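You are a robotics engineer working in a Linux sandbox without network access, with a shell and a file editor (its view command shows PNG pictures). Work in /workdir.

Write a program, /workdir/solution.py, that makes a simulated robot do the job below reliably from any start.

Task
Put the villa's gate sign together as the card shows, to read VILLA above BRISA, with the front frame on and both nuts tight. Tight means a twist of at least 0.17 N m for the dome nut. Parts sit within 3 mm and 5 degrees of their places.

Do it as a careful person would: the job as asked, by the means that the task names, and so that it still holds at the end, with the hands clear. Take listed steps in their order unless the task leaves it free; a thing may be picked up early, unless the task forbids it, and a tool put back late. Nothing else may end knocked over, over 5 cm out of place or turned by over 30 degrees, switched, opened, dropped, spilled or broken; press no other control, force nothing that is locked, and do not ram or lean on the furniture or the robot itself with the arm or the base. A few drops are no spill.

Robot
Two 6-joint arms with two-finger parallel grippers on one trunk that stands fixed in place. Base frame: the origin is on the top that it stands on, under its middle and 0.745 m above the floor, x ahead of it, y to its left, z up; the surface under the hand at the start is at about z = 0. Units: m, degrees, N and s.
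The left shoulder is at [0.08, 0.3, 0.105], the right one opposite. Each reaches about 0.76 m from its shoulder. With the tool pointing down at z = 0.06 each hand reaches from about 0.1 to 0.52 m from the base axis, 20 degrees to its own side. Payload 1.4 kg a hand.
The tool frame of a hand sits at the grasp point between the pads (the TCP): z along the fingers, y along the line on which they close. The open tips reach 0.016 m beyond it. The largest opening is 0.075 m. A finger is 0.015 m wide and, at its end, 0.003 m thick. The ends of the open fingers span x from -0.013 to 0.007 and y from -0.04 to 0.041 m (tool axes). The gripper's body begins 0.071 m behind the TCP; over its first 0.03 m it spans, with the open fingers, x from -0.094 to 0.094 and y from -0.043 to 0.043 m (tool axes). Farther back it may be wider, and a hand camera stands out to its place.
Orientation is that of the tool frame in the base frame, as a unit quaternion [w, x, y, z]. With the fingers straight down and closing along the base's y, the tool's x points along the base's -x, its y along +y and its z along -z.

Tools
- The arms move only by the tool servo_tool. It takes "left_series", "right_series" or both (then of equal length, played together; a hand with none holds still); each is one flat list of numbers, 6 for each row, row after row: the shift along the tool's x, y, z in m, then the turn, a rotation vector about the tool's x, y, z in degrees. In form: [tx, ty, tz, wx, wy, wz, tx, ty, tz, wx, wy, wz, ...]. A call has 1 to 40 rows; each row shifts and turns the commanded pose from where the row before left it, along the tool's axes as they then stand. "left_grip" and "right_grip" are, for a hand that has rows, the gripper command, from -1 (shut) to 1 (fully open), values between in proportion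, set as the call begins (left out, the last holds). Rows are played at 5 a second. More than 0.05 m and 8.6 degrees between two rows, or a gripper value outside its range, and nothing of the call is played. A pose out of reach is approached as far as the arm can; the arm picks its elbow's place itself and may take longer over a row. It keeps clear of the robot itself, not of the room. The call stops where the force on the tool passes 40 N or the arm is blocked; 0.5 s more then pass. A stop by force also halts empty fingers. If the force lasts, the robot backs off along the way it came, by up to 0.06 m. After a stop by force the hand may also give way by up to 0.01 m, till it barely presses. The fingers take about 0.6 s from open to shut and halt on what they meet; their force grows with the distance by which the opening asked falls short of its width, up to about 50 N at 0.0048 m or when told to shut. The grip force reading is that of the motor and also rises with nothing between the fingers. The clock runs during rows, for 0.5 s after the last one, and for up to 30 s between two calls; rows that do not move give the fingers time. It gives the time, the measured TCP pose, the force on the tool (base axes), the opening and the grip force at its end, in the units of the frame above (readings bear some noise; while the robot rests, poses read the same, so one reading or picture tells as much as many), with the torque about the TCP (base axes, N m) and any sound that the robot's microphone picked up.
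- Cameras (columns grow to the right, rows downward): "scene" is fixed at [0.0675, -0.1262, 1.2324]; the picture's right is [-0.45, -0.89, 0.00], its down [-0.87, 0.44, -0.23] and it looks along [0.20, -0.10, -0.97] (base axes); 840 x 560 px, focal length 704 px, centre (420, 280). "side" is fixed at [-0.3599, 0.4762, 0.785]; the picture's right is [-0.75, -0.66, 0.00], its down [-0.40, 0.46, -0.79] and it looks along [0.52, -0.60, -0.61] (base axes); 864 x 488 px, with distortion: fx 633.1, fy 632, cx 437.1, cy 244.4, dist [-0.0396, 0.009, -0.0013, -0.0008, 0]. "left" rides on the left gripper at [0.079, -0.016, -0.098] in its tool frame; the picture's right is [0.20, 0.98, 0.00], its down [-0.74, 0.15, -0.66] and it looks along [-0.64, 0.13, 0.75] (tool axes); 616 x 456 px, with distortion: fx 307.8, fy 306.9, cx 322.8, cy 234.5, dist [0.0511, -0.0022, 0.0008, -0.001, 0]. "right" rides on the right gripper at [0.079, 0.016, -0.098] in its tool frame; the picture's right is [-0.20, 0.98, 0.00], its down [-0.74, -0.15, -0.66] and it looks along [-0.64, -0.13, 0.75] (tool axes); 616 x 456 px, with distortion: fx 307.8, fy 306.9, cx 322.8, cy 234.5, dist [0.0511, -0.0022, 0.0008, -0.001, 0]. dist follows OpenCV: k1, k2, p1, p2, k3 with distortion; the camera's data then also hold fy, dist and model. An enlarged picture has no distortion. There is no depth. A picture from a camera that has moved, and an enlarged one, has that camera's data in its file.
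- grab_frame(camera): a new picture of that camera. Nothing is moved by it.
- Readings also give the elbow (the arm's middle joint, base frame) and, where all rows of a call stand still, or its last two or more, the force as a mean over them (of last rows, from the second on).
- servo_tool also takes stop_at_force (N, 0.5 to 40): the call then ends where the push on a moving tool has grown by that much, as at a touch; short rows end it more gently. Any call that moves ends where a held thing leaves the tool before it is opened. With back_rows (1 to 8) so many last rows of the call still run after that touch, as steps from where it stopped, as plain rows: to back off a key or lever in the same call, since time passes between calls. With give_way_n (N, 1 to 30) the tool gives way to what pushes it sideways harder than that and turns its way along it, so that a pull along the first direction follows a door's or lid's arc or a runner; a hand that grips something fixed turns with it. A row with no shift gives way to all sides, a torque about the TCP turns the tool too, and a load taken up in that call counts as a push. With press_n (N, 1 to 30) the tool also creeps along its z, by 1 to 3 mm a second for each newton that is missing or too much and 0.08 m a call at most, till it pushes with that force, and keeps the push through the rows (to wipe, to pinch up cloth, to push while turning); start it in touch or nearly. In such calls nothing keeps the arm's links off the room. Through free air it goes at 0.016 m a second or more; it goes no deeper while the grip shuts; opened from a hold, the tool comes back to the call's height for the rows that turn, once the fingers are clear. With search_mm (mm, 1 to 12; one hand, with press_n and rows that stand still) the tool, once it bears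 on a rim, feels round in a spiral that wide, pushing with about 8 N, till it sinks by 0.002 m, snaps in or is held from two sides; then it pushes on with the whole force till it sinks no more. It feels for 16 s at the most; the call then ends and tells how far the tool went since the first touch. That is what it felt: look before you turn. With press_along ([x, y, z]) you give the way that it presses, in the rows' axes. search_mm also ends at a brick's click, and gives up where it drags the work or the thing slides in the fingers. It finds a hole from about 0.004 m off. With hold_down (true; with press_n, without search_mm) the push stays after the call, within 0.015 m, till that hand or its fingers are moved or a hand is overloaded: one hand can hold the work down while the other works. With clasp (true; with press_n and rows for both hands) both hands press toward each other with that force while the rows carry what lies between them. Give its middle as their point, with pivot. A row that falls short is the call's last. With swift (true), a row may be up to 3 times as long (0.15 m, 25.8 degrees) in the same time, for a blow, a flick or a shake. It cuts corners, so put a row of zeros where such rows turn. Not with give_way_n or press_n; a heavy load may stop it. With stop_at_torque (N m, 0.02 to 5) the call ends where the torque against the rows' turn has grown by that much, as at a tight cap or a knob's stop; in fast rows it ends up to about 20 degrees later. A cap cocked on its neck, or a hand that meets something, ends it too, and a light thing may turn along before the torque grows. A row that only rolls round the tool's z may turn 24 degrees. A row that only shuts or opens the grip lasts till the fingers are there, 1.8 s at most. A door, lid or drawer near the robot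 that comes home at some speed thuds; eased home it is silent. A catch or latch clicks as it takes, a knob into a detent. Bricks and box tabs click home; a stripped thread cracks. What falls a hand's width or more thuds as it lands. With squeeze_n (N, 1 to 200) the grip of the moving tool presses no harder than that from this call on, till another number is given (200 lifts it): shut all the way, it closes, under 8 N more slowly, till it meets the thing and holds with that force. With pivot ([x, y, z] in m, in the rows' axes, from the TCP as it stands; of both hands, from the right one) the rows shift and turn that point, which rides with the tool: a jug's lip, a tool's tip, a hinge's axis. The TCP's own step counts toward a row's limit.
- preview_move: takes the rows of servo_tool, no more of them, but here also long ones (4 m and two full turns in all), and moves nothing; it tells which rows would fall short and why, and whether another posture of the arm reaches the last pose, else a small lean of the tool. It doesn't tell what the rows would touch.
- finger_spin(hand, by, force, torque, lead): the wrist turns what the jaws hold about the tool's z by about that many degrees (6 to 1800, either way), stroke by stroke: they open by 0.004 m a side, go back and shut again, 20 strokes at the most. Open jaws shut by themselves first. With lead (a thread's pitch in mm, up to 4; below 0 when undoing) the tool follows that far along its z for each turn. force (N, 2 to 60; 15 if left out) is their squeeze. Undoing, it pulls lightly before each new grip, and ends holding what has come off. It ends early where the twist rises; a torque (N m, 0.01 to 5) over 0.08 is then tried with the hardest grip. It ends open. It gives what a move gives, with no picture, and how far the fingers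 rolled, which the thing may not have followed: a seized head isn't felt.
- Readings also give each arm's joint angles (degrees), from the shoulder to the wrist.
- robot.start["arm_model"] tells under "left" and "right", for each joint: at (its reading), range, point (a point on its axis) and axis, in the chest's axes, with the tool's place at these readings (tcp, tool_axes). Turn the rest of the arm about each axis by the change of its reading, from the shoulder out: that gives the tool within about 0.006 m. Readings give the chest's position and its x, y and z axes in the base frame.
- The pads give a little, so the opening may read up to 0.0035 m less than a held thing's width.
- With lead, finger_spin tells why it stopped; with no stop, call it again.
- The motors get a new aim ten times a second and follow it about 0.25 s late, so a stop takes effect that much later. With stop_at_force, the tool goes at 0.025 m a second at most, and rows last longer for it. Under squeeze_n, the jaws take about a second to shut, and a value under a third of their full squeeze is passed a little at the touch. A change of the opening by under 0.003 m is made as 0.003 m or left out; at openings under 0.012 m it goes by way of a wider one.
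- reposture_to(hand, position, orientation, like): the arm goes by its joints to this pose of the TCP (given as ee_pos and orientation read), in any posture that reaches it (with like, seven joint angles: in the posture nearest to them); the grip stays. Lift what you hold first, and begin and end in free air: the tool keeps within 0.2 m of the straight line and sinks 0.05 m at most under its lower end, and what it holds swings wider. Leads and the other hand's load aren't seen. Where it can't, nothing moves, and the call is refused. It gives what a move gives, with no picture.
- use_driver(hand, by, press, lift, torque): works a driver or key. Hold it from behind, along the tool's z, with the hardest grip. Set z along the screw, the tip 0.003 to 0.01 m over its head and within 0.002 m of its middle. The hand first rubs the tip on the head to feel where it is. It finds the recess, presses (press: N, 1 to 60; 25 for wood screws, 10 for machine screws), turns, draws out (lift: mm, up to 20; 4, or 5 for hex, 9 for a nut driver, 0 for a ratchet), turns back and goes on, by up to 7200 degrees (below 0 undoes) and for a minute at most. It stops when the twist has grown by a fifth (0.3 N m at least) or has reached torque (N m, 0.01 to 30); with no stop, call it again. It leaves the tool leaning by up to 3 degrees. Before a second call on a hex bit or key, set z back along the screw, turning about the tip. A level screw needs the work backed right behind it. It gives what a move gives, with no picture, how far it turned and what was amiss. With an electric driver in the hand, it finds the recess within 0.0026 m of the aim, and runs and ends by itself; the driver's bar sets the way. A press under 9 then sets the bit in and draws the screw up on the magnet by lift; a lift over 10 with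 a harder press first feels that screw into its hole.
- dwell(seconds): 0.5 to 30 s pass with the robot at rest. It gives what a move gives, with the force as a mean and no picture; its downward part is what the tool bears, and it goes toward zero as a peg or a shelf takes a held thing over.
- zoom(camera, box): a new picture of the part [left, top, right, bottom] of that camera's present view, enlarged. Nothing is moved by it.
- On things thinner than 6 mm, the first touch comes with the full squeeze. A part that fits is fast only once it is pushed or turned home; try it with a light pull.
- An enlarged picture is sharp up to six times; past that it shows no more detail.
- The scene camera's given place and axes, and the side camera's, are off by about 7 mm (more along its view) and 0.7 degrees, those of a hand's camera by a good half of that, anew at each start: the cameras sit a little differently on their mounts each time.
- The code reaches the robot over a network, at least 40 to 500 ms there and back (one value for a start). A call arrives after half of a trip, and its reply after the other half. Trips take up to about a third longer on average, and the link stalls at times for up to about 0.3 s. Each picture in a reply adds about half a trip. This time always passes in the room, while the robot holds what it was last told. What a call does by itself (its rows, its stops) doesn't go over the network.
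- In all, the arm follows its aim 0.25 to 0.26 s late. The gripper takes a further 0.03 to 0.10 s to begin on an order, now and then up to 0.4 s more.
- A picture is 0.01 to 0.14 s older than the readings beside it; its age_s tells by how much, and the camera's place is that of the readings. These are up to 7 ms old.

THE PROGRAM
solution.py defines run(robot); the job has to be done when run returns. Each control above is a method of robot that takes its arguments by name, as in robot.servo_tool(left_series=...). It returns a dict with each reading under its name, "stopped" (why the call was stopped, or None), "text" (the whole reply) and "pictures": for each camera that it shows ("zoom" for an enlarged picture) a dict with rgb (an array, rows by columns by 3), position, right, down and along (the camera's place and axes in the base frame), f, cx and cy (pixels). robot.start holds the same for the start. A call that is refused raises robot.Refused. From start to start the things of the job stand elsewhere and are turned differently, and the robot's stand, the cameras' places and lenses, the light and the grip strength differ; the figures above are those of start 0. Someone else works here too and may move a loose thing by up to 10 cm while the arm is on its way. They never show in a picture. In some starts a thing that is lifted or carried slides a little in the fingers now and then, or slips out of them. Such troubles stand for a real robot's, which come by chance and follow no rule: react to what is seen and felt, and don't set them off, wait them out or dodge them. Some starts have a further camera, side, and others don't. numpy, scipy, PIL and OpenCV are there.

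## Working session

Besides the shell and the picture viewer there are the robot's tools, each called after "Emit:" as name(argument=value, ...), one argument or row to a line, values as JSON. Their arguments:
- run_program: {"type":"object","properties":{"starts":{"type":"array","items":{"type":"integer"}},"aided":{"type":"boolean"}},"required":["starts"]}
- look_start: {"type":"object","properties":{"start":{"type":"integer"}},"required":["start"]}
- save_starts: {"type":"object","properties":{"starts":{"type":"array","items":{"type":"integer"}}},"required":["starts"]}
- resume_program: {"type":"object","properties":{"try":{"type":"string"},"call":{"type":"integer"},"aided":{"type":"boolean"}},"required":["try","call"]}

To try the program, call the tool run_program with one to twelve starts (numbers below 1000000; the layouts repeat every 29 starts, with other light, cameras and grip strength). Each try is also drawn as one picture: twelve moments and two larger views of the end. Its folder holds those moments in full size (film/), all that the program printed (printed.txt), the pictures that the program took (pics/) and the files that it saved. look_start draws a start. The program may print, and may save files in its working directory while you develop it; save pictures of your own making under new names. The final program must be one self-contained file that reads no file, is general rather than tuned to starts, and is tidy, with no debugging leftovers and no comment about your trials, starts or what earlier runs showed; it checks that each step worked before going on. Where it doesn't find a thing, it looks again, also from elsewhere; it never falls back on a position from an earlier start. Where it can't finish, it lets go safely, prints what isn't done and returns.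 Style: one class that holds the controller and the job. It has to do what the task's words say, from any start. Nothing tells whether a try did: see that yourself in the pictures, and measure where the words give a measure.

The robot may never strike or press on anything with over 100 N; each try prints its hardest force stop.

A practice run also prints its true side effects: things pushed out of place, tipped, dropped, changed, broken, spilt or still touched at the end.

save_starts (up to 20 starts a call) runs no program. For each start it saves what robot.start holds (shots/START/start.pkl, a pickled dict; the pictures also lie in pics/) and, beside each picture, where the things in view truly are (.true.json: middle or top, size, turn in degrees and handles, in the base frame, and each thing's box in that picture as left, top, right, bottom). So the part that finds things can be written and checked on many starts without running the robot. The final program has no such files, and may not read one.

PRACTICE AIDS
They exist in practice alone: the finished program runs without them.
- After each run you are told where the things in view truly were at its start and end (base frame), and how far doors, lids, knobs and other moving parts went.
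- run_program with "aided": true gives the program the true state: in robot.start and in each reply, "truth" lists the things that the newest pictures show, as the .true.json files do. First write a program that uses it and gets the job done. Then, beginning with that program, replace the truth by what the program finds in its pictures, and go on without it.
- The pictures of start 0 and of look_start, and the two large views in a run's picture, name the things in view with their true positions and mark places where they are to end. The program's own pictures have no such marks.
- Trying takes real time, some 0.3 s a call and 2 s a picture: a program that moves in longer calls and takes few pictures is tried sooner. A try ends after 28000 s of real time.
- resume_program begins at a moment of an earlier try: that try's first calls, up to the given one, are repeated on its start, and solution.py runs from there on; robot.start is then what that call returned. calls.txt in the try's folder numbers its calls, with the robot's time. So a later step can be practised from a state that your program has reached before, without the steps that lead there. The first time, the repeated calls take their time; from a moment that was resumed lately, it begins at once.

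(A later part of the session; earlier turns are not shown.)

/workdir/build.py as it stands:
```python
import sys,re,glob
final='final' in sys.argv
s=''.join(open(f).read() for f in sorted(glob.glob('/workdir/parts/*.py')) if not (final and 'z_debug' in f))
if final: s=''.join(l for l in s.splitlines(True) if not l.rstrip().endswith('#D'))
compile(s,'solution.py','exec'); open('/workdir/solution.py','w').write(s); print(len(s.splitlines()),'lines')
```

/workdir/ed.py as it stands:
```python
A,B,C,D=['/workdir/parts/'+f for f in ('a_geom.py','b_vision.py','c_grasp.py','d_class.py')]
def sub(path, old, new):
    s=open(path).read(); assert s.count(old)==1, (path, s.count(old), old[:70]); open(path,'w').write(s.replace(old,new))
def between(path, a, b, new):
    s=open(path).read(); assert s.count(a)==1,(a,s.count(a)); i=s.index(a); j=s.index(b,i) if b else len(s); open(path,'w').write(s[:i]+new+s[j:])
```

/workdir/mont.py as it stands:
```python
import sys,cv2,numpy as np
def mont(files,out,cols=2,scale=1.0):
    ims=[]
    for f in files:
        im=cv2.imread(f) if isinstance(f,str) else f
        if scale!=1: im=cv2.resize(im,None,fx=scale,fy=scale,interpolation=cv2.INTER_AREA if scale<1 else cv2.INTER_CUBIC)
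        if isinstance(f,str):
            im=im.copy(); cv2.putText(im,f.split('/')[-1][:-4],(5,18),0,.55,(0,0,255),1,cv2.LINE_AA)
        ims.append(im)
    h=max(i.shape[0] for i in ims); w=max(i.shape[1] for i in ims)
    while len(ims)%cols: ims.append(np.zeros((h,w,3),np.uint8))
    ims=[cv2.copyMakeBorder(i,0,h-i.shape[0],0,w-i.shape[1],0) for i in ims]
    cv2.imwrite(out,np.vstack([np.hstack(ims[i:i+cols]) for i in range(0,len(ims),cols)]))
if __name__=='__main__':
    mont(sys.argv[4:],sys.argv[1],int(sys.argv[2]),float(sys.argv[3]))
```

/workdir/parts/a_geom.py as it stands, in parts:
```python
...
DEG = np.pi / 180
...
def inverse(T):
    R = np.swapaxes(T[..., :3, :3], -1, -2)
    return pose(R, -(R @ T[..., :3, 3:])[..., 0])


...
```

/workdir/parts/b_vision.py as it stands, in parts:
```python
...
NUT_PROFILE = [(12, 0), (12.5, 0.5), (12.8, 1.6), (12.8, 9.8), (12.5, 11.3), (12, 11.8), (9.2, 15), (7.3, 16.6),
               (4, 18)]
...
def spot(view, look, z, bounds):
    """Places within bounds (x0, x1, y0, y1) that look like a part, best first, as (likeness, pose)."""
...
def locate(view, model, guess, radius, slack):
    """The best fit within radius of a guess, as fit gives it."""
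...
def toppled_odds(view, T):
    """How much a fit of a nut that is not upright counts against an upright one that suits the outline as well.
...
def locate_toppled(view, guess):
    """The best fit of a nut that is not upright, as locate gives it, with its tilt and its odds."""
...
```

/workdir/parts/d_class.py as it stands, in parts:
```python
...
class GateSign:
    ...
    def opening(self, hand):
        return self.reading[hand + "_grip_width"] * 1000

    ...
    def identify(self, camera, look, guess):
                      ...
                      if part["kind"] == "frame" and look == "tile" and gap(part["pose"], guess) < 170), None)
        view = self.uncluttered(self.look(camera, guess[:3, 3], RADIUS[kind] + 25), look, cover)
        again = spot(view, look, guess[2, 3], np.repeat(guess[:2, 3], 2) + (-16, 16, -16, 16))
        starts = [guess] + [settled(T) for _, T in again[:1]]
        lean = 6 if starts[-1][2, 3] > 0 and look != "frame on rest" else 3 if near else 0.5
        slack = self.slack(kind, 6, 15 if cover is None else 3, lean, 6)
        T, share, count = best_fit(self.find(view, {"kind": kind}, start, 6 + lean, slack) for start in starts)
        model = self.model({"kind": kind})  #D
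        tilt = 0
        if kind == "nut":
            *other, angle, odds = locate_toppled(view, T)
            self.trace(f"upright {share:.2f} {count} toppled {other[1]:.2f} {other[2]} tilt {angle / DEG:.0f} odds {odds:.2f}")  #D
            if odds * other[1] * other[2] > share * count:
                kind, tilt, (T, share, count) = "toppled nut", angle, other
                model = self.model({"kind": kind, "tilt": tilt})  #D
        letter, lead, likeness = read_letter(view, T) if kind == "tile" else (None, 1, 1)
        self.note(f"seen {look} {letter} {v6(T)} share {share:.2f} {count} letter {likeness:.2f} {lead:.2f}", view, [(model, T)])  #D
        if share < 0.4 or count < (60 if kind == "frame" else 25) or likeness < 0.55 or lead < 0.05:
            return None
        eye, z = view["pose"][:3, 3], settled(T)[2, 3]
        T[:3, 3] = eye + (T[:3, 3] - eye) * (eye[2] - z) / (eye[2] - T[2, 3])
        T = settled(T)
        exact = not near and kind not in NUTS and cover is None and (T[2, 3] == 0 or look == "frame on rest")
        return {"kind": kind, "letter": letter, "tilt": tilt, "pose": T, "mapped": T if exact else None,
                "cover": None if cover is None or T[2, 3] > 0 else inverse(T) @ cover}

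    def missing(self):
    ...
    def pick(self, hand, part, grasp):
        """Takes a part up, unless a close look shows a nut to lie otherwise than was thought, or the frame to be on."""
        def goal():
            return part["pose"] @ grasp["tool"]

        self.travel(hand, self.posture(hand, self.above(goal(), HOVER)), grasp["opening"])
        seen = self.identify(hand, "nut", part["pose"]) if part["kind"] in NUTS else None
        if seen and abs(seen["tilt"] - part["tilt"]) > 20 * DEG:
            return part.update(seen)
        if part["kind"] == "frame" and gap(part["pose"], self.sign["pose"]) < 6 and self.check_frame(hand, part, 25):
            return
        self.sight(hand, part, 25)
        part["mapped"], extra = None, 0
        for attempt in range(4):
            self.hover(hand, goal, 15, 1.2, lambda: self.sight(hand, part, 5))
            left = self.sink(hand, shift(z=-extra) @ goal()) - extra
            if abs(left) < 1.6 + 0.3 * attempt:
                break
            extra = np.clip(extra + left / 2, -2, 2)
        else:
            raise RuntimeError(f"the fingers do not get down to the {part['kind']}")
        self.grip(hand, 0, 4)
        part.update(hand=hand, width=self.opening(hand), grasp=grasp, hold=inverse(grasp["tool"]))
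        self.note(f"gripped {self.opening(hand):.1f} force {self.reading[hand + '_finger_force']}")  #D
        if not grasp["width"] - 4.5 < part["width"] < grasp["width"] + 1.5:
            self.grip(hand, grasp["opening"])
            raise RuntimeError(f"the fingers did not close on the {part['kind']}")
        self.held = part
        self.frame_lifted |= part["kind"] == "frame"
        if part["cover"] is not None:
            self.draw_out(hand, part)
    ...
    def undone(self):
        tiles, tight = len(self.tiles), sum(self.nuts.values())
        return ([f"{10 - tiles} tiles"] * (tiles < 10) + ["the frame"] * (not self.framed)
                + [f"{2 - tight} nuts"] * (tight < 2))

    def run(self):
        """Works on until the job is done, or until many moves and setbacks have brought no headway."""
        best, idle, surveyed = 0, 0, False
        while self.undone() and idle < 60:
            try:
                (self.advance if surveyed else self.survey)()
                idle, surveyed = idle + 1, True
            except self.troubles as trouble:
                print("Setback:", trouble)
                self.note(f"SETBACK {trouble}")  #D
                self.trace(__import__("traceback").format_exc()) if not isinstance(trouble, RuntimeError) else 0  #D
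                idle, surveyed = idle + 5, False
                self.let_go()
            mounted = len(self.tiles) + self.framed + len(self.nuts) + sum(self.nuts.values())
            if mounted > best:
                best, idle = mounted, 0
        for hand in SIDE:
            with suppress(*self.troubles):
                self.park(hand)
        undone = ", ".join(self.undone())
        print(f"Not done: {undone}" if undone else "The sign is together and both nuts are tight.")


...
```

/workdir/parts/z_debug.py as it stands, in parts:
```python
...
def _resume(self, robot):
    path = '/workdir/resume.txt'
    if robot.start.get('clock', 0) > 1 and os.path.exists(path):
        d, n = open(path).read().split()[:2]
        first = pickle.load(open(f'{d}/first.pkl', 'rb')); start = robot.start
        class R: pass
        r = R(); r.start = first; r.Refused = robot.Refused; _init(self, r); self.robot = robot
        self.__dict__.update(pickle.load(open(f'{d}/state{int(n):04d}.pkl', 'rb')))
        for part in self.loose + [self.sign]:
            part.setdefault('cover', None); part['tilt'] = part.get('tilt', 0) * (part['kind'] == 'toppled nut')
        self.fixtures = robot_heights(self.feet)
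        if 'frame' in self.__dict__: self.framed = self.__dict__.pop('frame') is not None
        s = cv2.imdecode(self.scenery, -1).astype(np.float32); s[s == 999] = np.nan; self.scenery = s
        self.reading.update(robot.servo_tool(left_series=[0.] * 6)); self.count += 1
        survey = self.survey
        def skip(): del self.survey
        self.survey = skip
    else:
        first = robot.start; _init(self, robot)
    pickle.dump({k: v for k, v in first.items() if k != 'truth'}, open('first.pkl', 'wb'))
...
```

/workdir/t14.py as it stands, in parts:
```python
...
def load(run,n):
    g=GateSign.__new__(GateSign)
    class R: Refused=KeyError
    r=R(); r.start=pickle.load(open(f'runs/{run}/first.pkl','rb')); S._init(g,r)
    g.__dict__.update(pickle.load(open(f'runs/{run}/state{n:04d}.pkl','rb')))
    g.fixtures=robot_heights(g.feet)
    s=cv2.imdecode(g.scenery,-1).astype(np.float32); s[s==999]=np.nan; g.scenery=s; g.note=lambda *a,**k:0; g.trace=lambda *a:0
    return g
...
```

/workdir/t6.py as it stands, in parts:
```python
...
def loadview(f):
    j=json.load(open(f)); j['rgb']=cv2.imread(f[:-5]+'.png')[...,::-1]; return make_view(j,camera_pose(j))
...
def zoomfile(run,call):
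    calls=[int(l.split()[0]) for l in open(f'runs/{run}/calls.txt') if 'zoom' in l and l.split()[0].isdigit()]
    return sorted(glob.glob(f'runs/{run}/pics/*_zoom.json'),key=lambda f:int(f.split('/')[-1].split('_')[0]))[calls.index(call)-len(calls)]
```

View /workdir/view/a.png

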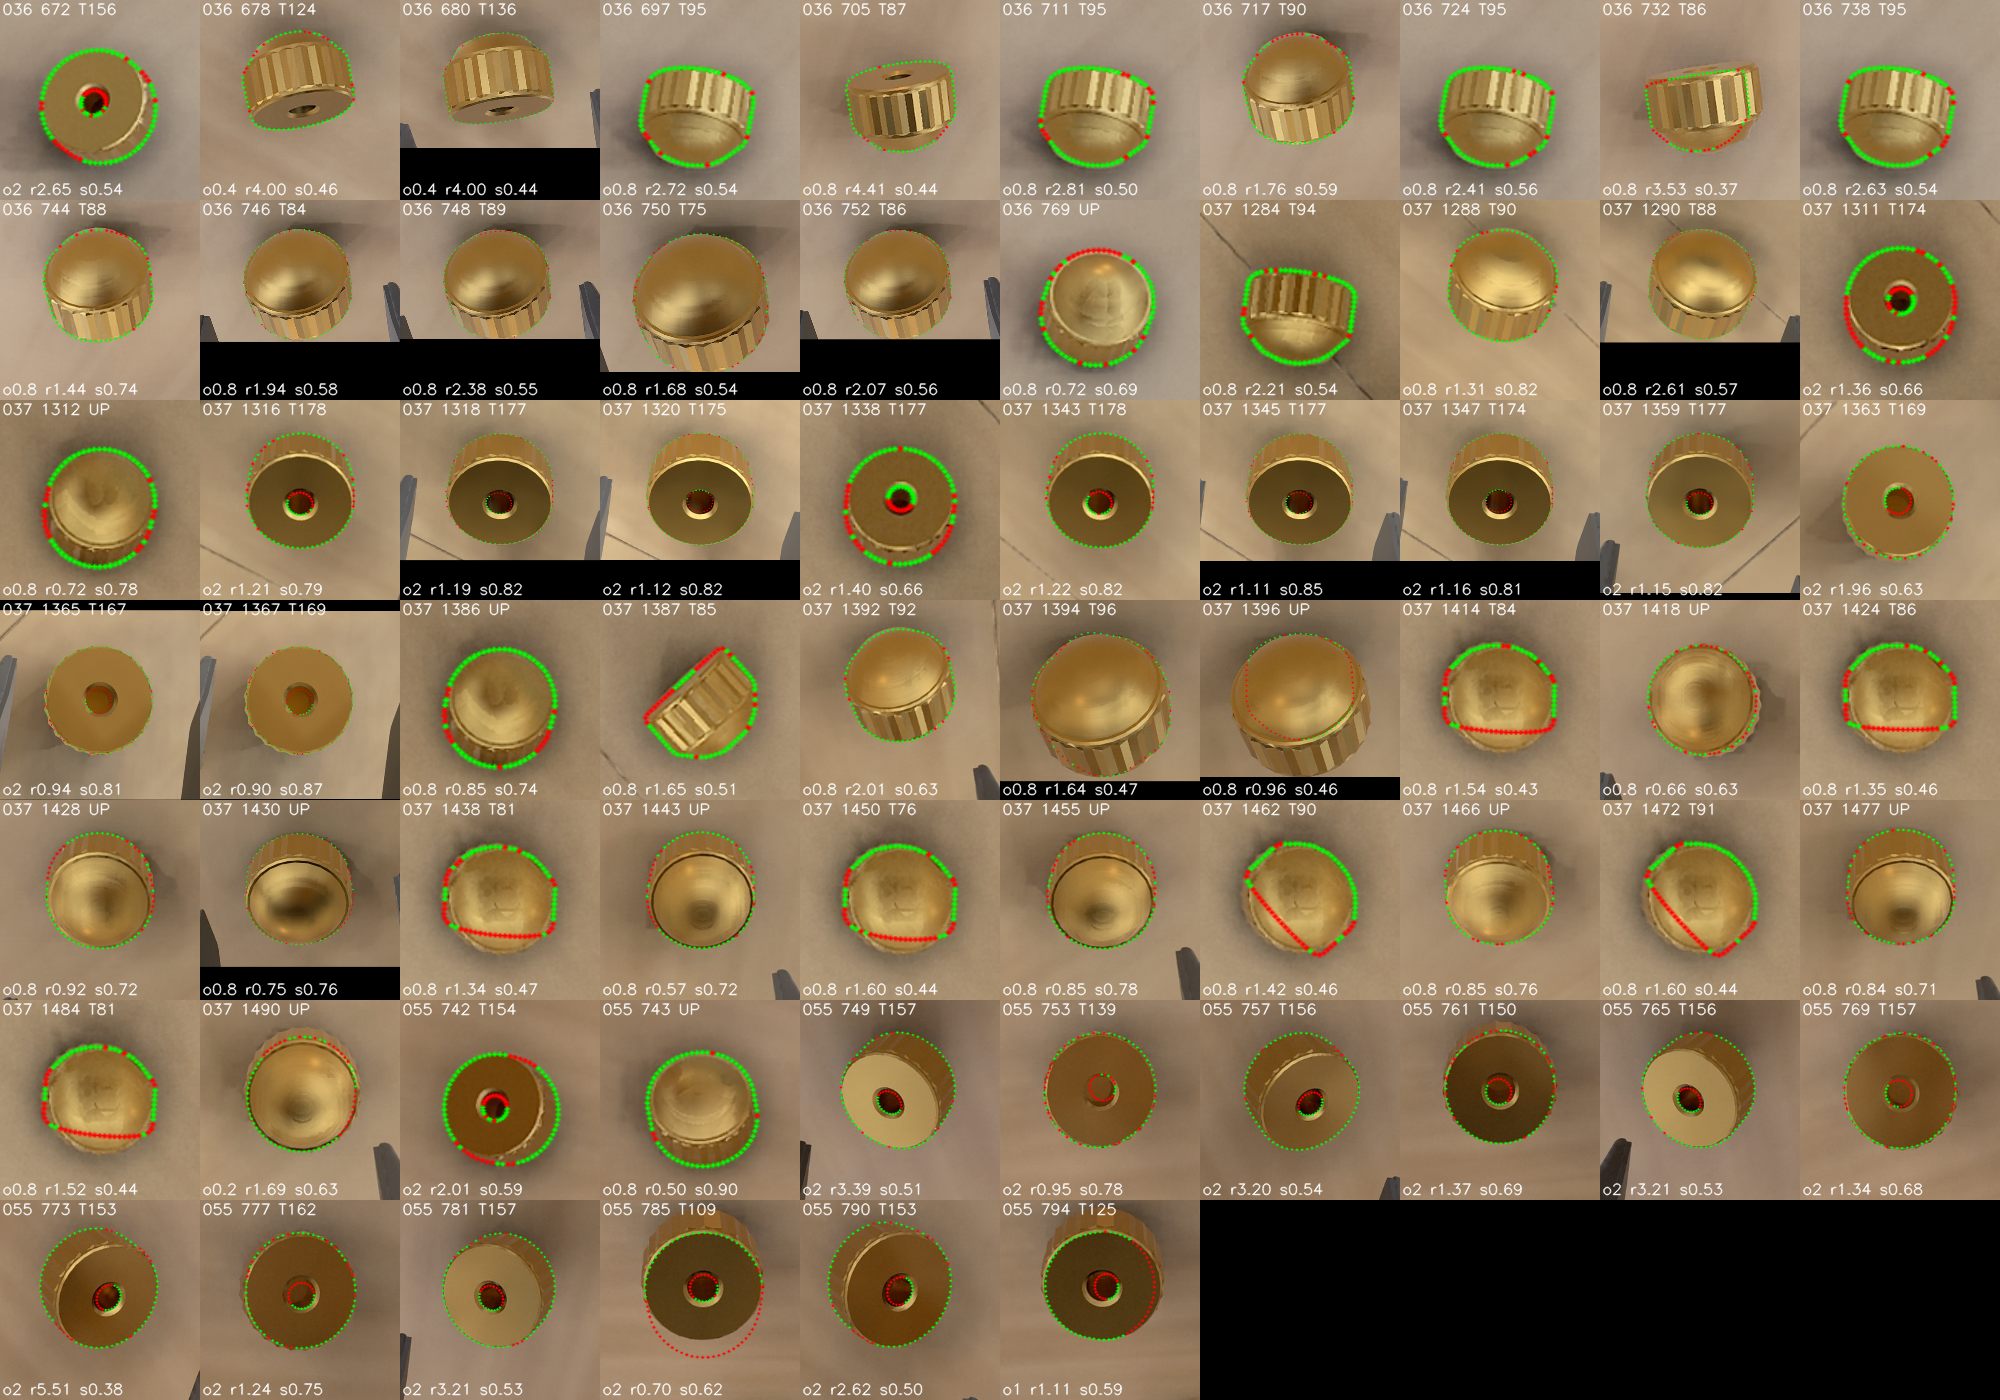

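```bash
cd /workdir; cat > /tmp/u.py <<'E'
from t6 import *
import pickle
from collections import Counter
R=pickle.load(open('/tmp/nuts.pkl','rb')); C=Counter()
for lab,f,near,(U,sh,n),fits in R:
    if lab!='up': continue
    v=loadview(f)
    if near: U,sh,n=locate(v,nut_edges,U,9,(6,6,4,.01,.01,.01))
    o=[toppled_odds(v,F[0]) for F in fits]; k=int(np.argmax([a*F[1]*F[2] for a,F in zip(o,fits)]))
    r=o[k]*fits[k][1]*fits[k][2]/(sh*n)
    C[bool(near),r>1]+=1
    if r>.85 or max(o)>=1: print(f[5:-10],near,round(sh,2),o[k],max(o),round(fits[k][1],2),round(np.arccos(fits[k][0][2,2])/DEG),round(r,2))
print(C)
E
export PYTHONPATH=.:$PYTHONPATH; timeout 570 python3 /tmp/u.py | tail -60
```

```text
040_start15/pics/026 False 0.78 0.8 0.8 0.81 70 0.86
040_start19/pics/699 False 0.51 0.8 0.8 0.54 75 0.89
041_start19/pics/494 False 0.5 0.8 0.8 0.53 100 0.9
041_start19/pics/622 False 0.49 0.8 0.8 0.51 75 0.9
042_start42/pics/025 False 0.71 0.8 0.8 0.75 79 0.9
042_start42/pics/673 False 0.71 0.8 0.8 0.75 79 0.9
045_start26/pics/745 False 0.53 0.8 0.8 0.59 82 0.99
045_start26/pics/749 True 0.26 0.8 0.8 0.59 92 3.95
045_start26/pics/801 True 0.41 0.8 0.8 0.62 89 1.8
045_start26/pics/866 True 0.57 0.8 0.8 0.63 78 0.97
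045_start26/pics/932 True 0.51 0.8 0.8 0.66 78 1.32
045_start26/pics/1113 True 0.43 0.8 0.8 0.63 95 1.76
045_start26/pics/1224 True 0.47 0.8 0.8 0.63 97 1.44
048_start11603/pics/687 True 0.62 0.8 0.8 0.66 80 0.92
048_start11693/pics/025 False 0.66 0.8 0.8 0.71 88 0.91
Counter({(False, np.False_): 406, (True, np.False_): 135, (True, np.True_): 5})
```

```bash
cd /workdir; python3 mont.py view/a.png 3 0.7 runs/045_start26/pics/{749,801,932,1113,1224,866}_zoom.png; grep -h "upright" runs/045_start26/trace.txt | cut -c1-100 | tail -32
```

```text
736 1080s upright 0.84 57 toppled 0.87 59 tilt 52 hole 0.02
737 1080s upright 0.68 46 toppled 0.55 51 tilt 174 hole 0.07
742 1093s upright 0.81 55 toppled 0.82 56 tilt 51 hole 0.18
761 1121s upright 0.87 59 toppled 0.73 67 tilt 178 hole 0.30
774 1140s upright 0.56 38 toppled 0.49 45 tilt 176 hole 0.07
775 1140s upright 0.87 59 toppled 0.84 57 tilt 50 hole 0.03
780 1155s upright 0.79 54 toppled 0.62 57 tilt 177 hole 0.20
799 1182s upright 0.84 57 toppled 0.85 58 tilt 49 hole 0.06
800 1182s upright 0.59 40 toppled 0.57 52 tilt 166 hole 0.07
805 1196s upright 0.71 48 toppled 0.84 57 tilt 54 hole 0.17
824 1222s upright 0.81 55 toppled 0.61 56 tilt 176 hole 0.18
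841 1246s upright 0.87 59 toppled 0.85 58 tilt 47 hole 0.06
842 1246s upright 0.51 35 toppled 0.53 49 tilt 174 hole 0.02
847 1260s upright 0.75 51 toppled 0.74 50 tilt 48 hole 0.13
864 1285s upright 0.90 61 toppled 0.70 64 tilt 179 hole 0.05
865 1285s upright 0.82 56 toppled 0.64 59 tilt 176 hole 0.05
870 1298s upright 0.74 50 toppled 0.74 50 tilt 53 hole 0.14
889 1324s upright 0.75 51 toppled 0.79 54 tilt 52 hole 0.23
1005 1595s upright 0.71 48 toppled 0.68 63 tilt 153 hole 0.01
1024 1622s upright 0.84 57 toppled 0.75 69 tilt 176 hole 0.31
1041 1650s upright 0.59 40 toppled 0.58 53 tilt 167 hole 0.13
1046 1662s upright 0.82 56 toppled 0.62 57 tilt 127 hole -0.19
1065 1695s upright 0.79 54 toppled 0.62 57 tilt 173 hole 0.24
1082 1719s upright 0.54 37 toppled 0.50 46 tilt 176 hole 0.03
1087 1733s upright 0.82 56 toppled 0.68 46 tilt 84 hole -0.05
1106 1759s upright 0.49 33 toppled 0.48 44 tilt 161 hole 0.06
1111 1773s upright 0.79 54 toppled 0.74 50 tilt 56 hole 0.22
1128 1797s upright 0.51 35 toppled 0.46 42 tilt 175 hole 0.04
1133 1808s upright 0.84 57 toppled 0.75 69 tilt 178 hole 0.30
1150 1836s upright 0.71 48 toppled 0.55 51 tilt 176 hole 0.11
1155 1849s upright 0.78 53 toppled 0.72 49 tilt 58 hole 0.24
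1176 1876s upright 0.78 53 toppled 0.71 48 tilt 89 hole -0.05
```

View /workdir/view/a.png

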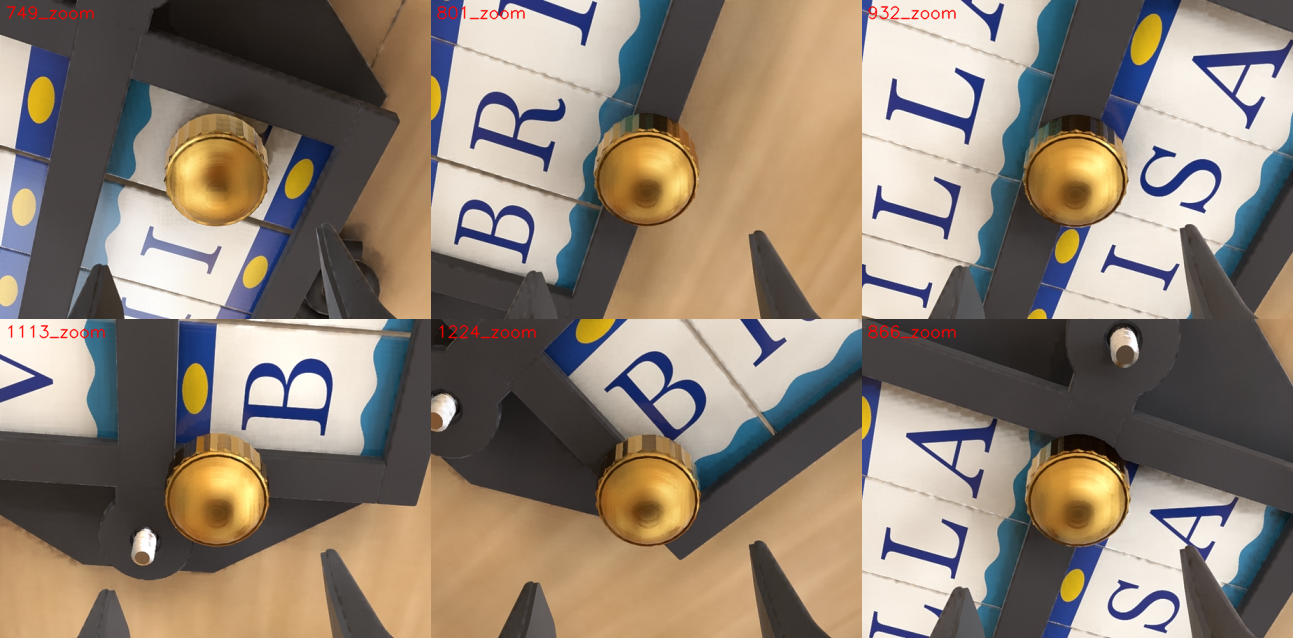

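```bash
cd /workdir; cat > /tmp/e.py <<'E'
from ed import *
between(D,'        tilt = 0\n        if kind == "nut":','        letter, lead, likeness = read_letter','''        tilt, score = 0, share * count
        if kind == "nut":
            *other, angle, odds = locate_toppled(view, T)
            self.trace(f"upright {share:.2f} {count} toppled {other[1]:.2f} {other[2]} tilt {angle / DEG:.0f} odds {odds:.2f}")  #D
            if odds * other[1] * other[2] > score:
                kind, tilt, score, (T, share, count) = "toppled nut", angle, odds * other[1] * other[2], other
                model = self.model({"kind": kind, "tilt": tilt})  #D
''')
sub(D,'''        return {"kind": kind, "letter": letter, "tilt": tilt, "pose": T, "mapped": T if exact else None,
                "cover": None if cover is None or T[2, 3] > 0 else inverse(T) @ cover}''','''        return {"kind": kind, "letter": letter, "tilt": tilt, "pose": T, "mapped": T if exact else None,
                "score": score * (1 if near else 0.6),
                "cover": None if cover is None or T[2, 3] > 0 else inverse(T) @ cover}''')
sub(D,'''"""Takes a part up, unless a close look shows a nut to lie otherwise than was thought, or the frame to be on."""''','''"""Takes a part up, unless a better look shows a nut to lie otherwise than was thought, or the frame on."""''')
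sub(D,'''        if seen and abs(seen["tilt"] - part["tilt"]) > 20 * DEG:''','''        if seen and seen["score"] > part["score"] and abs(seen["tilt"] - part["tilt"]) > 20 * DEG:''')
sub(D,'''part.update(hand=hand, width=self.opening(hand), grasp=grasp, hold=inverse(grasp["tool"]))''','''part.update(hand=hand, width=self.opening(hand), grasp=grasp, hold=inverse(grasp["tool"]), score=0)''')
sub(D,'while self.undone() and idle < 60:','while self.undone() and idle < 100:')
sub('/workdir/parts/z_debug.py',"part.setdefault('cover', None);","part.setdefault('cover', None); part.setdefault('score', 0);")
E
export PYTHONPATH=.:$PYTHONPATH; python3 /tmp/e.py; rm -f resume.txt; python3 build.py; python3 -c "import solution"
```

```text
1929 lines
```

Emit:
run_program(
  starts=[755939,157574],
)

```text
start 755939: the program ran to its end; ended at 1399 s after 707 calls; force stops 0; side effects: none; picture: runs/056_start755939/film.png
truly, at the start (base frame, m): letter tile middle [0.198, -0.484, 0.005], turned 64.0 degrees; letter tile middle [0.489, 0.007, 0.005], turned -6.0 degrees; letter tile middle [0.316, -0.286, 0.005], turned 69.0 degrees; letter tile middle [0.346, 0.203, 0.005], turned -86.0 degrees; letter tile middle [0.298, -0.476, 0.005], turned -175.0 degrees; letter tile middle [0.472, 0.303, 0.005], turned -55.0 degrees; letter tile middle [0.199, -0.347, 0.005], turned 67.0 degrees; letter tile middle [0.156, -0.101, 0.005], turned 37.0 degrees; letter tile middle [0.152, 0.056, 0.005], turned -67.0 degrees; letter tile middle [0.502, 0.221, 0.005], turned -52.0 degrees; front frame middle [0.534, -0.34, 0.017], turned -93.0 degrees; dome nut middle [0.514, 0.154, 0.009], turned -92.0 degrees; dome nut middle [0.408, 0.147, 0.009], turned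 22.0 degrees; clay flower pot middle [0.435, 0.45, 0.043], turned -90.0 degrees; frame rest middle [0.534, -0.34, 0.007], turned -93.0 degrees; sign back middle [0.334, -0.05, 0.013], turned -90.0 degrees
truly, at the end (base frame, m): letter tile middle [0.354, 0.011, 0.008], turned -90.0 degrees; letter tile middle [0.354, -0.019, 0.008], turned -90.0 degrees; letter tile middle [0.354, -0.049, 0.008], turned -90.0 degrees; letter tile middle [0.353, -0.08, 0.008], turned -91.0 degrees; letter tile middle [0.287, -0.111, 0.008], turned -90.0 degrees; letter tile middle [0.287, 0.01, 0.008], turned -90.0 degrees; letter tile middle [0.287, -0.021, 0.008], turned -90.0 degrees; letter tile middle [0.286, -0.051, 0.008], turned -90.0 degrees; letter tile middle [0.286, -0.081, 0.008], turned -90.0 degrees; letter tile middle [0.354, -0.11, 0.008], turned -91.0 degrees; front frame middle [0.32, -0.05, 0.015], turned -90.0 degrees; dome nut middle [0.32, -0.15, 0.027], turned -3.0 degrees; dome nut middle [0.321, 0.05, 0.027], turned -17.0 degrees
Setback: a tile does not lie flat in its place
The sign is together and both nuts are tight.

start 157574: the program ran to its end; ended at 1648 s after 758 calls; force stops 0; side effects: none; picture: runs/056_start157574/film.png
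truly, at the start (base frame, m): letter tile middle [0.131, -0.099, 0.005], turned 45.0 degrees; letter tile middle [0.507, 0.221, 0.005], turned -102.0 degrees; letter tile middle [0.508, 0.041, 0.005], turned -172.0 degrees; letter tile middle [0.525, 0.129, 0.005], turned 74.0 degrees; letter tile middle [0.173, 0.07, 0.005], turned 79.0 degrees; letter tile middle [0.158, 0.206, 0.005], turned 129.0 degrees; letter tile middle [0.328, -0.071, 0.005], turned -73.0 degrees; letter tile middle [0.257, -0.221, 0.005], turned 102.0 degrees; letter tile middle [0.22, 0.318, 0.005], turned 14.0 degrees; letter tile middle [0.327, 0.449, 0.005], turned -172.0 degrees; front frame middle [0.5, -0.148, 0.017], turned -95.0 degrees; dome nut middle [0.45, 0.353, 0.009], turned -164.0 degrees; dome nut middle [0.543, 0.336, 0.009], turned -93.0 degrees; clay flower pot middle [0.405, -0.37, 0.038], turned -90.0 degrees; sign back middle [0.334, 0.15, 0.013], turned -90.0 degrees; frame rest middle [0.5, -0.148, 0.007], turned -95.0 degrees
truly, at the end (base frame, m): letter tile middle [0.354, 0.211, 0.008], turned -91.0 degrees; letter tile middle [0.286, 0.149, 0.008], turned -90.0 degrees; letter tile middle [0.354, 0.151, 0.008], turned -90.0 degrees; letter tile middle [0.353, 0.121, 0.008], turned -90.0 degrees; letter tile middle [0.286, 0.089, 0.008], turned -91.0 degrees; letter tile middle [0.287, 0.211, 0.008], turned -90.0 degrees; letter tile middle [0.286, 0.18, 0.008], turned -90.0 degrees; letter tile middle [0.354, 0.181, 0.008], turned -91.0 degrees; letter tile middle [0.286, 0.119, 0.008], turned -90.0 degrees; letter tile middle [0.353, 0.091, 0.008], turned -90.0 degrees; front frame middle [0.32, 0.15, 0.015], turned -90.0 degrees; dome nut middle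 [0.319, 0.05, 0.027], turned -34.0 degrees; dome nut middle [0.321, 0.25, 0.027], turned 91.0 degrees
Setback: no part is within reach
The sign is together and both nuts are tight.
```

```bash
cd /workdir; grep -n "==\|SETBACK\|penalty\|survey" runs/056_start157574/trace.txt | cut -c1-150 | tail -60
```

```text
56:50 94s [25] survey: missing {}
57:50 94s == tile V at [ 138. -101.    0.   44.] left cost 1.8 grasp 58 0.0 to (0, 0)
89:78 156s == tile B at [168. 200.   0. 129.] left cost 2.2 grasp 58 0.4 to (1, 0)
93:80 156s penalty inf
94:80 156s == tile I at [ 261. -223.    0.  102.] right cost 10.7 grasp 58 0.0 to [225. -35.  30.]
112:100 203s == tile I at [224. -34.   0.  30.] left cost 1.3 grasp 58 0.0 to (0, 1)
146:128 262s == tile L at [ 512.   34.    0. -172.] right cost 10.6 grasp 58 4.0 to (0, 2)
180:156 319s == tile A at [182.  66.   0.  79.] left cost 9.3 grasp 58 0.0 to [ 195.   55. -150.]
201:179 374s == tile A at [ 195.   56.    0. -150.] left cost 1.2 grasp 58 0.0 to (1, 4)
228:201 415s == tile S at [231. 310.   0.  14.] left cost 1.2 grasp 58 0.0 to (1, 3)
268:229 463s == tile I at [ 513.  212.    0. -102.] left cost 12.3 grasp 30 0.9 to [345. 325. -90.]
294:253 507s == tile I at [344. 325.   0. -90.] left cost 1.1 grasp 58 0.0 to (1, 2)
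326:277 547s == tile R at [333. -75.   0. -74.] left cost 2.9 grasp 58 0.4 to (1, 1)
363:303 590s == tile B at [168. 200.   0. 129.] left cost 11.9 grasp 58 1.8 to [195. 115.  30.]
382:322 626s == tile B at [192. 116.   0.  30.] left cost 1.1 grasp 58 0.0 to (1, 0)
413:344 668s == tile L at [530. 120.   0.  73.] left cost 13.7 grasp 30 2.3 to [345. 325.  90.]
442:370 715s == tile L at [344. 325.   0.  90.] left cost 1.4 grasp 58 0.0 to (0, 3)
475:394 759s == tile A at [ 337.  438.    0. -173.] left cost 10.7 grasp 58 0.0 to [315. 325. -90.]
494:413 796s == tile A at [315. 325.   0. -90.] left cost 1.5 grasp 58 0.0 to (0, 4)
529:438 841s == frame None at [ 502. -152.   14.  -96.] right cost 6.3 grasp 13.8 1.8 to [328. 143. -91.]
572:470 904s SETBACK no part is within reach
582:477 918s [275] survey: missing {}
583:477 918s == toppled nut None at [ 550.  326.    0. -169.] left cost 7.7 grasp 25.5 3.4 to None
589:481 931s == nut None at [457. 342.   0.   0.] left cost 0.8 grasp 25.5 0.0 to 1
701:608 1259s == nut None at [ 555.  329.    0. -169.] left cost 12.6 grasp 25.5 2.8 to [375. 295. 180.]
722:628 1296s == nut None at [374. 299.   0. 180.] left cost 0.7 grasp 25.5 0.0 to -1
```

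```bash
cd /workdir; grep -n "SETBACK" -B12 runs/056_start755939/trace.txt | cut -c1-170; grep "upright" runs/056_start755939/trace.txt
```

```text
127-106 178s [62] sight sign moved [-1.66  0.75  1.39  0.23  0.03 -0.02] 0.96 70
128-107 180s lag [-0.21  0.15  0.06  0.05 -0.53 -0.11] was [-0.25  0.25  0.25 -0.25 -0.25 -0.25]
129-108 180s [63] hold tile changed [-0.15 -0.04  0.04 -0.27  0.48  0.23] 0.83 63
130-108 180s [64] sight sign moved [ 0.15  0.3   0.16  0.1   0.1  -0.04] 0.98 81
131-108 180s hover 24: miss 0.92 [ 0.25 -0.87  1.77 -0.14 -0.21 -0.36]
132-109 182s lag [-0.31 -0.03  0.41 -0.32 -0.36 -0.22] was [-0.23  0.2   0.16 -0.1  -0.39 -0.18]
133-110 182s [65] hold tile changed [ 0.07 -0.1   0.23 -0.29  0.23 -0.02] 0.93 71
134-110 182s [66] sight sign moved [ 0.24 -0.72 -0.13 -0.01 -0.08  0.04] 0.99 85
135-110 182s hover 12: miss 0.51 [-0.5  -0.08  0.09 -0.43 -0.18  0.03]
136-111 184s sunk to [-1.43  0.08 -1.32 -0.34 -0.25  0.03]
137-115 190s [67] sight sign moved [-1.26  0.07  0.11 -0.21 -0.14  0.03] 0.95 96
138-115 190s [68] tile (0, 0) off [-5.4   2.66  4.79  1.39 -0.37 -0.47] 0.81 58
139:115 190s SETBACK a tile does not lie flat in its place
21 15s upright 0.94 64 toppled 0.62 42 tilt 81 odds 0.80
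22 15s upright 0.94 64 toppled 0.71 48 tilt 81 odds 0.80
130 201s upright 0.84 57 toppled 0.76 52 tilt 73 odds 0.80
131 201s upright 0.91 62 toppled 0.71 48 tilt 86 odds 0.80
435 743s upright 0.87 59 toppled 0.65 44 tilt 79 odds 0.80
561 1041s upright 0.84 57 toppled 0.60 41 tilt 76 odds 0.80
585 1094s upright 0.81 55 toppled 0.65 44 tilt 85 odds 0.80
```

```bash
cd /workdir; grep -n "upright\|seen nut" runs/056_start157574/trace.txt | cut -c1-170; sed -n '565,592p' runs/056_start157574/trace.txt | cut -c1-170
```

```text
24:21 16s upright 0.40 27 toppled 0.46 31 tilt 94 odds 0.80
25:21 16s [15] seen nut None [548.45 324.68  -1.02   0.     0.    84.48] share 0.46 31 letter 1.00 1.00
26:22 16s upright 0.37 25 toppled 0.41 28 tilt 85 odds 0.80
27:22 16s [16] seen nut None [457.63 341.03  -1.44   0.     0.    -0.52] share 0.41 28 letter 1.00 1.00
578:476 918s upright 0.40 27 toppled 0.47 32 tilt 82 odds 0.80
579:476 918s [273] seen nut None [ 549.94  326.13    0.02   -0.     -0.   -168.57] share 0.47 32 letter 1.00 1.00
580:477 918s upright 0.44 30 toppled 0.44 30 tilt 96 odds 0.80
581:477 918s [274] seen nut None [457.33 341.81  -0.     0.    -0.     0.  ] share 0.44 30 letter 1.00 1.00
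587:481 931s upright 0.72 49 toppled 0.59 40 tilt 98 odds 0.80
588:481 931s [277] seen nut None [ 554.9   329.34    0.03   -0.     -0.   -168.57] share 0.72 49 letter 1.00 1.00
593:485 940s upright 0.91 62 toppled 0.71 48 tilt 87 odds 0.80
594:485 940s [279] seen nut None [461.2  347.36   0.14   0.    -0.     0.  ] share 0.91 62 letter 1.00 1.00
705:612 1265s upright 0.54 37 toppled 0.59 40 tilt 73 odds 0.80
706:612 1265s [323] seen nut None [ 554.96  328.33   -0.09   -0.      0.   -168.57] share 0.54 37 letter 1.00 1.00
726:632 1306s upright 0.78 53 toppled 0.71 48 tilt 83 odds 0.80
727:632 1306s [331] seen nut None [374.06 298.83   0.15  -0.    -0.    -0.  ] share 0.78 53 letter 1.00 1.00
465 896s hover 17: miss 0.78 [-1.15  0.28 -1.7  -0.08 -0.18 -0.16]
466 899s sunk to [-1.04  0.42  0.2  -0.24 -0.03 -0.13]
467 899s [266] hold frame changed [ 0.02  0.08 -0.04 -0.05 -0.06 -0.01] 0.62 124
467 899s [267] sight sign moved [-0.3  -0.72  0.09 -0.28  0.11  0.24] 0.87 182
467 899s frame at [-0.77  0.24 -0.03  0.03 -0.14 -0.05]
470 904s [269] sight sign moved [-1.4   1.1  -0.58 -0.02 -0.2  -0.06] 0.83 227
470 904s [270] frame off [-1.36  0.15 -0.15  0.32 -0.51 -0.08] 0.92 190
470 904s SETBACK no part is within reach
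470 904s routes right [-142.   15.   72.   82.   90.    0.] worst 0
473 918s lag [-0.4   0.69  0.44 -0.12 -0.46 -0.46] was [-0.32 -0.34  1.84 -1.39 -0.28 -0.31]
474 918s spots sign [(0.6, 330, 145), (0.54, 70, 300), (0.53, 75, -290), (0.46, 55, 10)]
475 918s [272] seen sign None [326.36 143.48 -18.96   0.02   0.12 -90.61] share 0.85 353 letter 1.00 1.00
475 918s spots nut [(0.72, 550, 326), (0.68, 458, 342), (0.38, 678, 82), (0.38, -34, 300)]
476 918s upright 0.40 27 toppled 0.47 32 tilt 82 odds 0.80
476 918s [273] seen nut None [ 549.94  326.13    0.02   -0.     -0.   -168.57] share 0.47 32 letter 1.00 1.00
477 918s upright 0.44 30 toppled 0.44 30 tilt 96 odds 0.80
477 918s [274] seen nut None [457.33 341.81  -0.     0.    -0.     0.  ] share 0.44 30 letter 1.00 1.00
477 918s [275] survey: missing {}
477 918s == toppled nut None at [ 550.  326.    0. -169.] left cost 7.7 grasp 25.5 3.4 to None
477 918s routes left [  4.  39.  66.  58.  88. -12.] worst 0
478 918s routes left [  4.  39.  66.  58.  88. -12.] worst 0
480 931s lag [-0.88  0.03 -0.08  0.33 -0.4  -0.45] was [-0.25  0.25  0.25 -0.25 -0.25 -0.25]
481 931s upright 0.72 49 toppled 0.59 40 tilt 98 odds 0.80
481 931s [277] seen nut None [ 554.9   329.34    0.03   -0.     -0.   -168.57] share 0.72 49 letter 1.00 1.00
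481 931s == nut None at [457. 342.   0.   0.] left cost 0.8 grasp 25.5 0.0 to 1
481 931s routes left [  1.  29.  83.  73.  91. 102.] worst 0
482 931s routes left [  1.  29.  83.  73.  91. 102.] worst 0
484 940s lag [-0.11 -0.18  0.62 -0.52 -0.39  0.16] was [-0.25  0.25  0.25 -0.25 -0.25 -0.25]
```

```bash
cd /workdir; python3 mont.py view/a.png 3 0.8 runs/056_start157574/n00{15,16}.jpg runs/056_start157574/n0{273,274,277,323}.jpg
```

```text
(no output)
```

View /workdir/view/a.png

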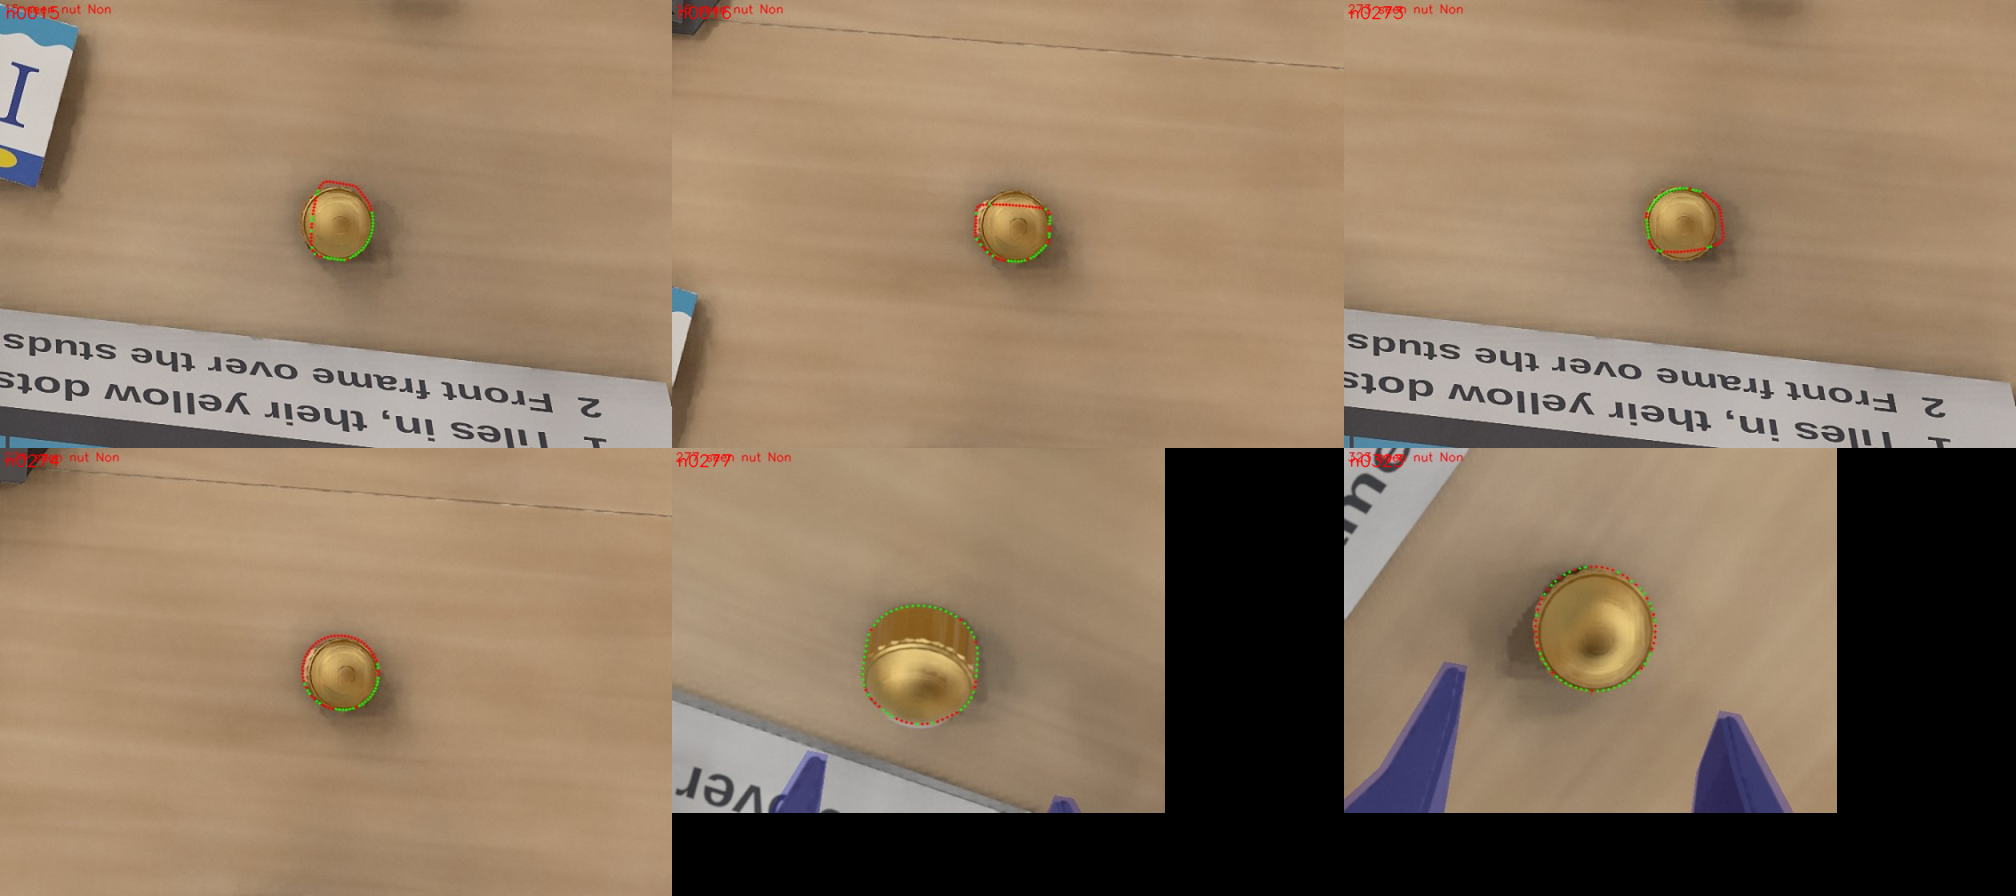

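```bash
cd /workdir; sed -n 11,13p parts/b_vision.py; cat > /tmp/u.py <<'E'
from t6 import *
import pickle
R=pickle.load(open('/tmp/nuts.pkl','rb')); P0=list(S.NUT_PROFILE); rows=[]; seen=set()
items=[(f,U) for lab,f,near,(U,sh,n),fits in R if lab=='up' and not near]
for run in ('056_start157574','037_start23'):
    for f in sorted(glob.glob(f'runs/{run}/pics/*_zoom.json')):
        n=int(f.split('/')[-1][:-10])
        if (run[:3]=='056' and n<30) or n in (1414,1424):
            v=loadview(f)
            if v['pose'][2,3]<500 or v['f']<2500: continue
            h,w=v['image'].shape[:2]; ray=v['pose'][:3,:3]@np.array([(w/2-v['cx'])/v['f'],(h/2-v['cy'])/v['f'],1]); e=v['pose'][:3,3]; c=e+ray*(0-e[2])/ray[2]
            pl=spot(v,'nut',0,np.repeat(c[:2],2)+np.array([-1,1,-1,1])*20)
            if pl and pl[0][0]>.55: items.append((f,pl[0][1]))
for f,U in items:
    key=(f.split('/')[1],*np.round(U[:2,3]/10))
    if key in seen: continue
    seen.add(key); v=loadview(f); ray=(v['pose']-U)[:3,3]; ang=np.degrees(np.arccos(ray[2]/np.linalg.norm(ray))); out=[]
    for d in (0,.15,.3,.45,.6,.8):
        S.NUT_PROFILE[:]=[(min(r,12.8-d),z) for r,z in P0]
        out.append(locate(v,nut_edges,U,6,(6,6,.15,.01,.01,.01))[1])
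    rows.append((ang,*out))
rows=np.array(rows)
for lo,hi in ((0,6),(6,10),(10,14),(14,18),(18,22),(22,26),(26,32),(32,50)):
    m=(rows[:,0]>=lo)&(rows[:,0]<hi)
    if m.any(): print(lo,hi,m.sum(),rows[m,1:].mean(0),rows[m,1:].min(0))
E
export PYTHONPATH=.:$PYTHONPATH; timeout 570 python3 /tmp/u.py
```

```text
NUT_PROFILE = [(12, 0), (12.5, 0.5), (12.8, 1.6), (12.8, 9.8), (12.5, 11.3), (12, 11.8), (9.2, 15), (7.3, 16.6),
               (4, 18)]
NUTS, KNURL, BELLY = ("nut", "toppled nut"), 6, 12.7
0 6 2 [0.51 0.55 0.64 0.66 0.73 0.83] [0.51 0.54 0.63 0.65 0.72 0.81]
6 10 7 [0.53 0.55 0.56 0.59 0.58 0.61] [0.37 0.41 0.43 0.51 0.54 0.56]
10 14 7 [0.51 0.57 0.59 0.62 0.63 0.62] [0.41 0.49 0.54 0.53 0.53 0.51]
14 18 22 [0.68 0.7  0.72 0.65 0.57 0.53] [0.54 0.5  0.5  0.44 0.49 0.46]
18 22 25 [0.76 0.78 0.77 0.69 0.57 0.51] [0.54 0.56 0.53 0.5  0.43 0.41]
22 26 35 [0.81 0.82 0.82 0.69 0.58 0.55] [0.51 0.54 0.6  0.51 0.44 0.43]
26 32 13 [0.8  0.82 0.8  0.72 0.67 0.68] [0.65 0.63 0.63 0.5  0.46 0.51]
32 50 1 [0.76 0.81 0.79 0.78 0.71 0.75] [0.76 0.81 0.79 0.78 0.71 0.75]
```

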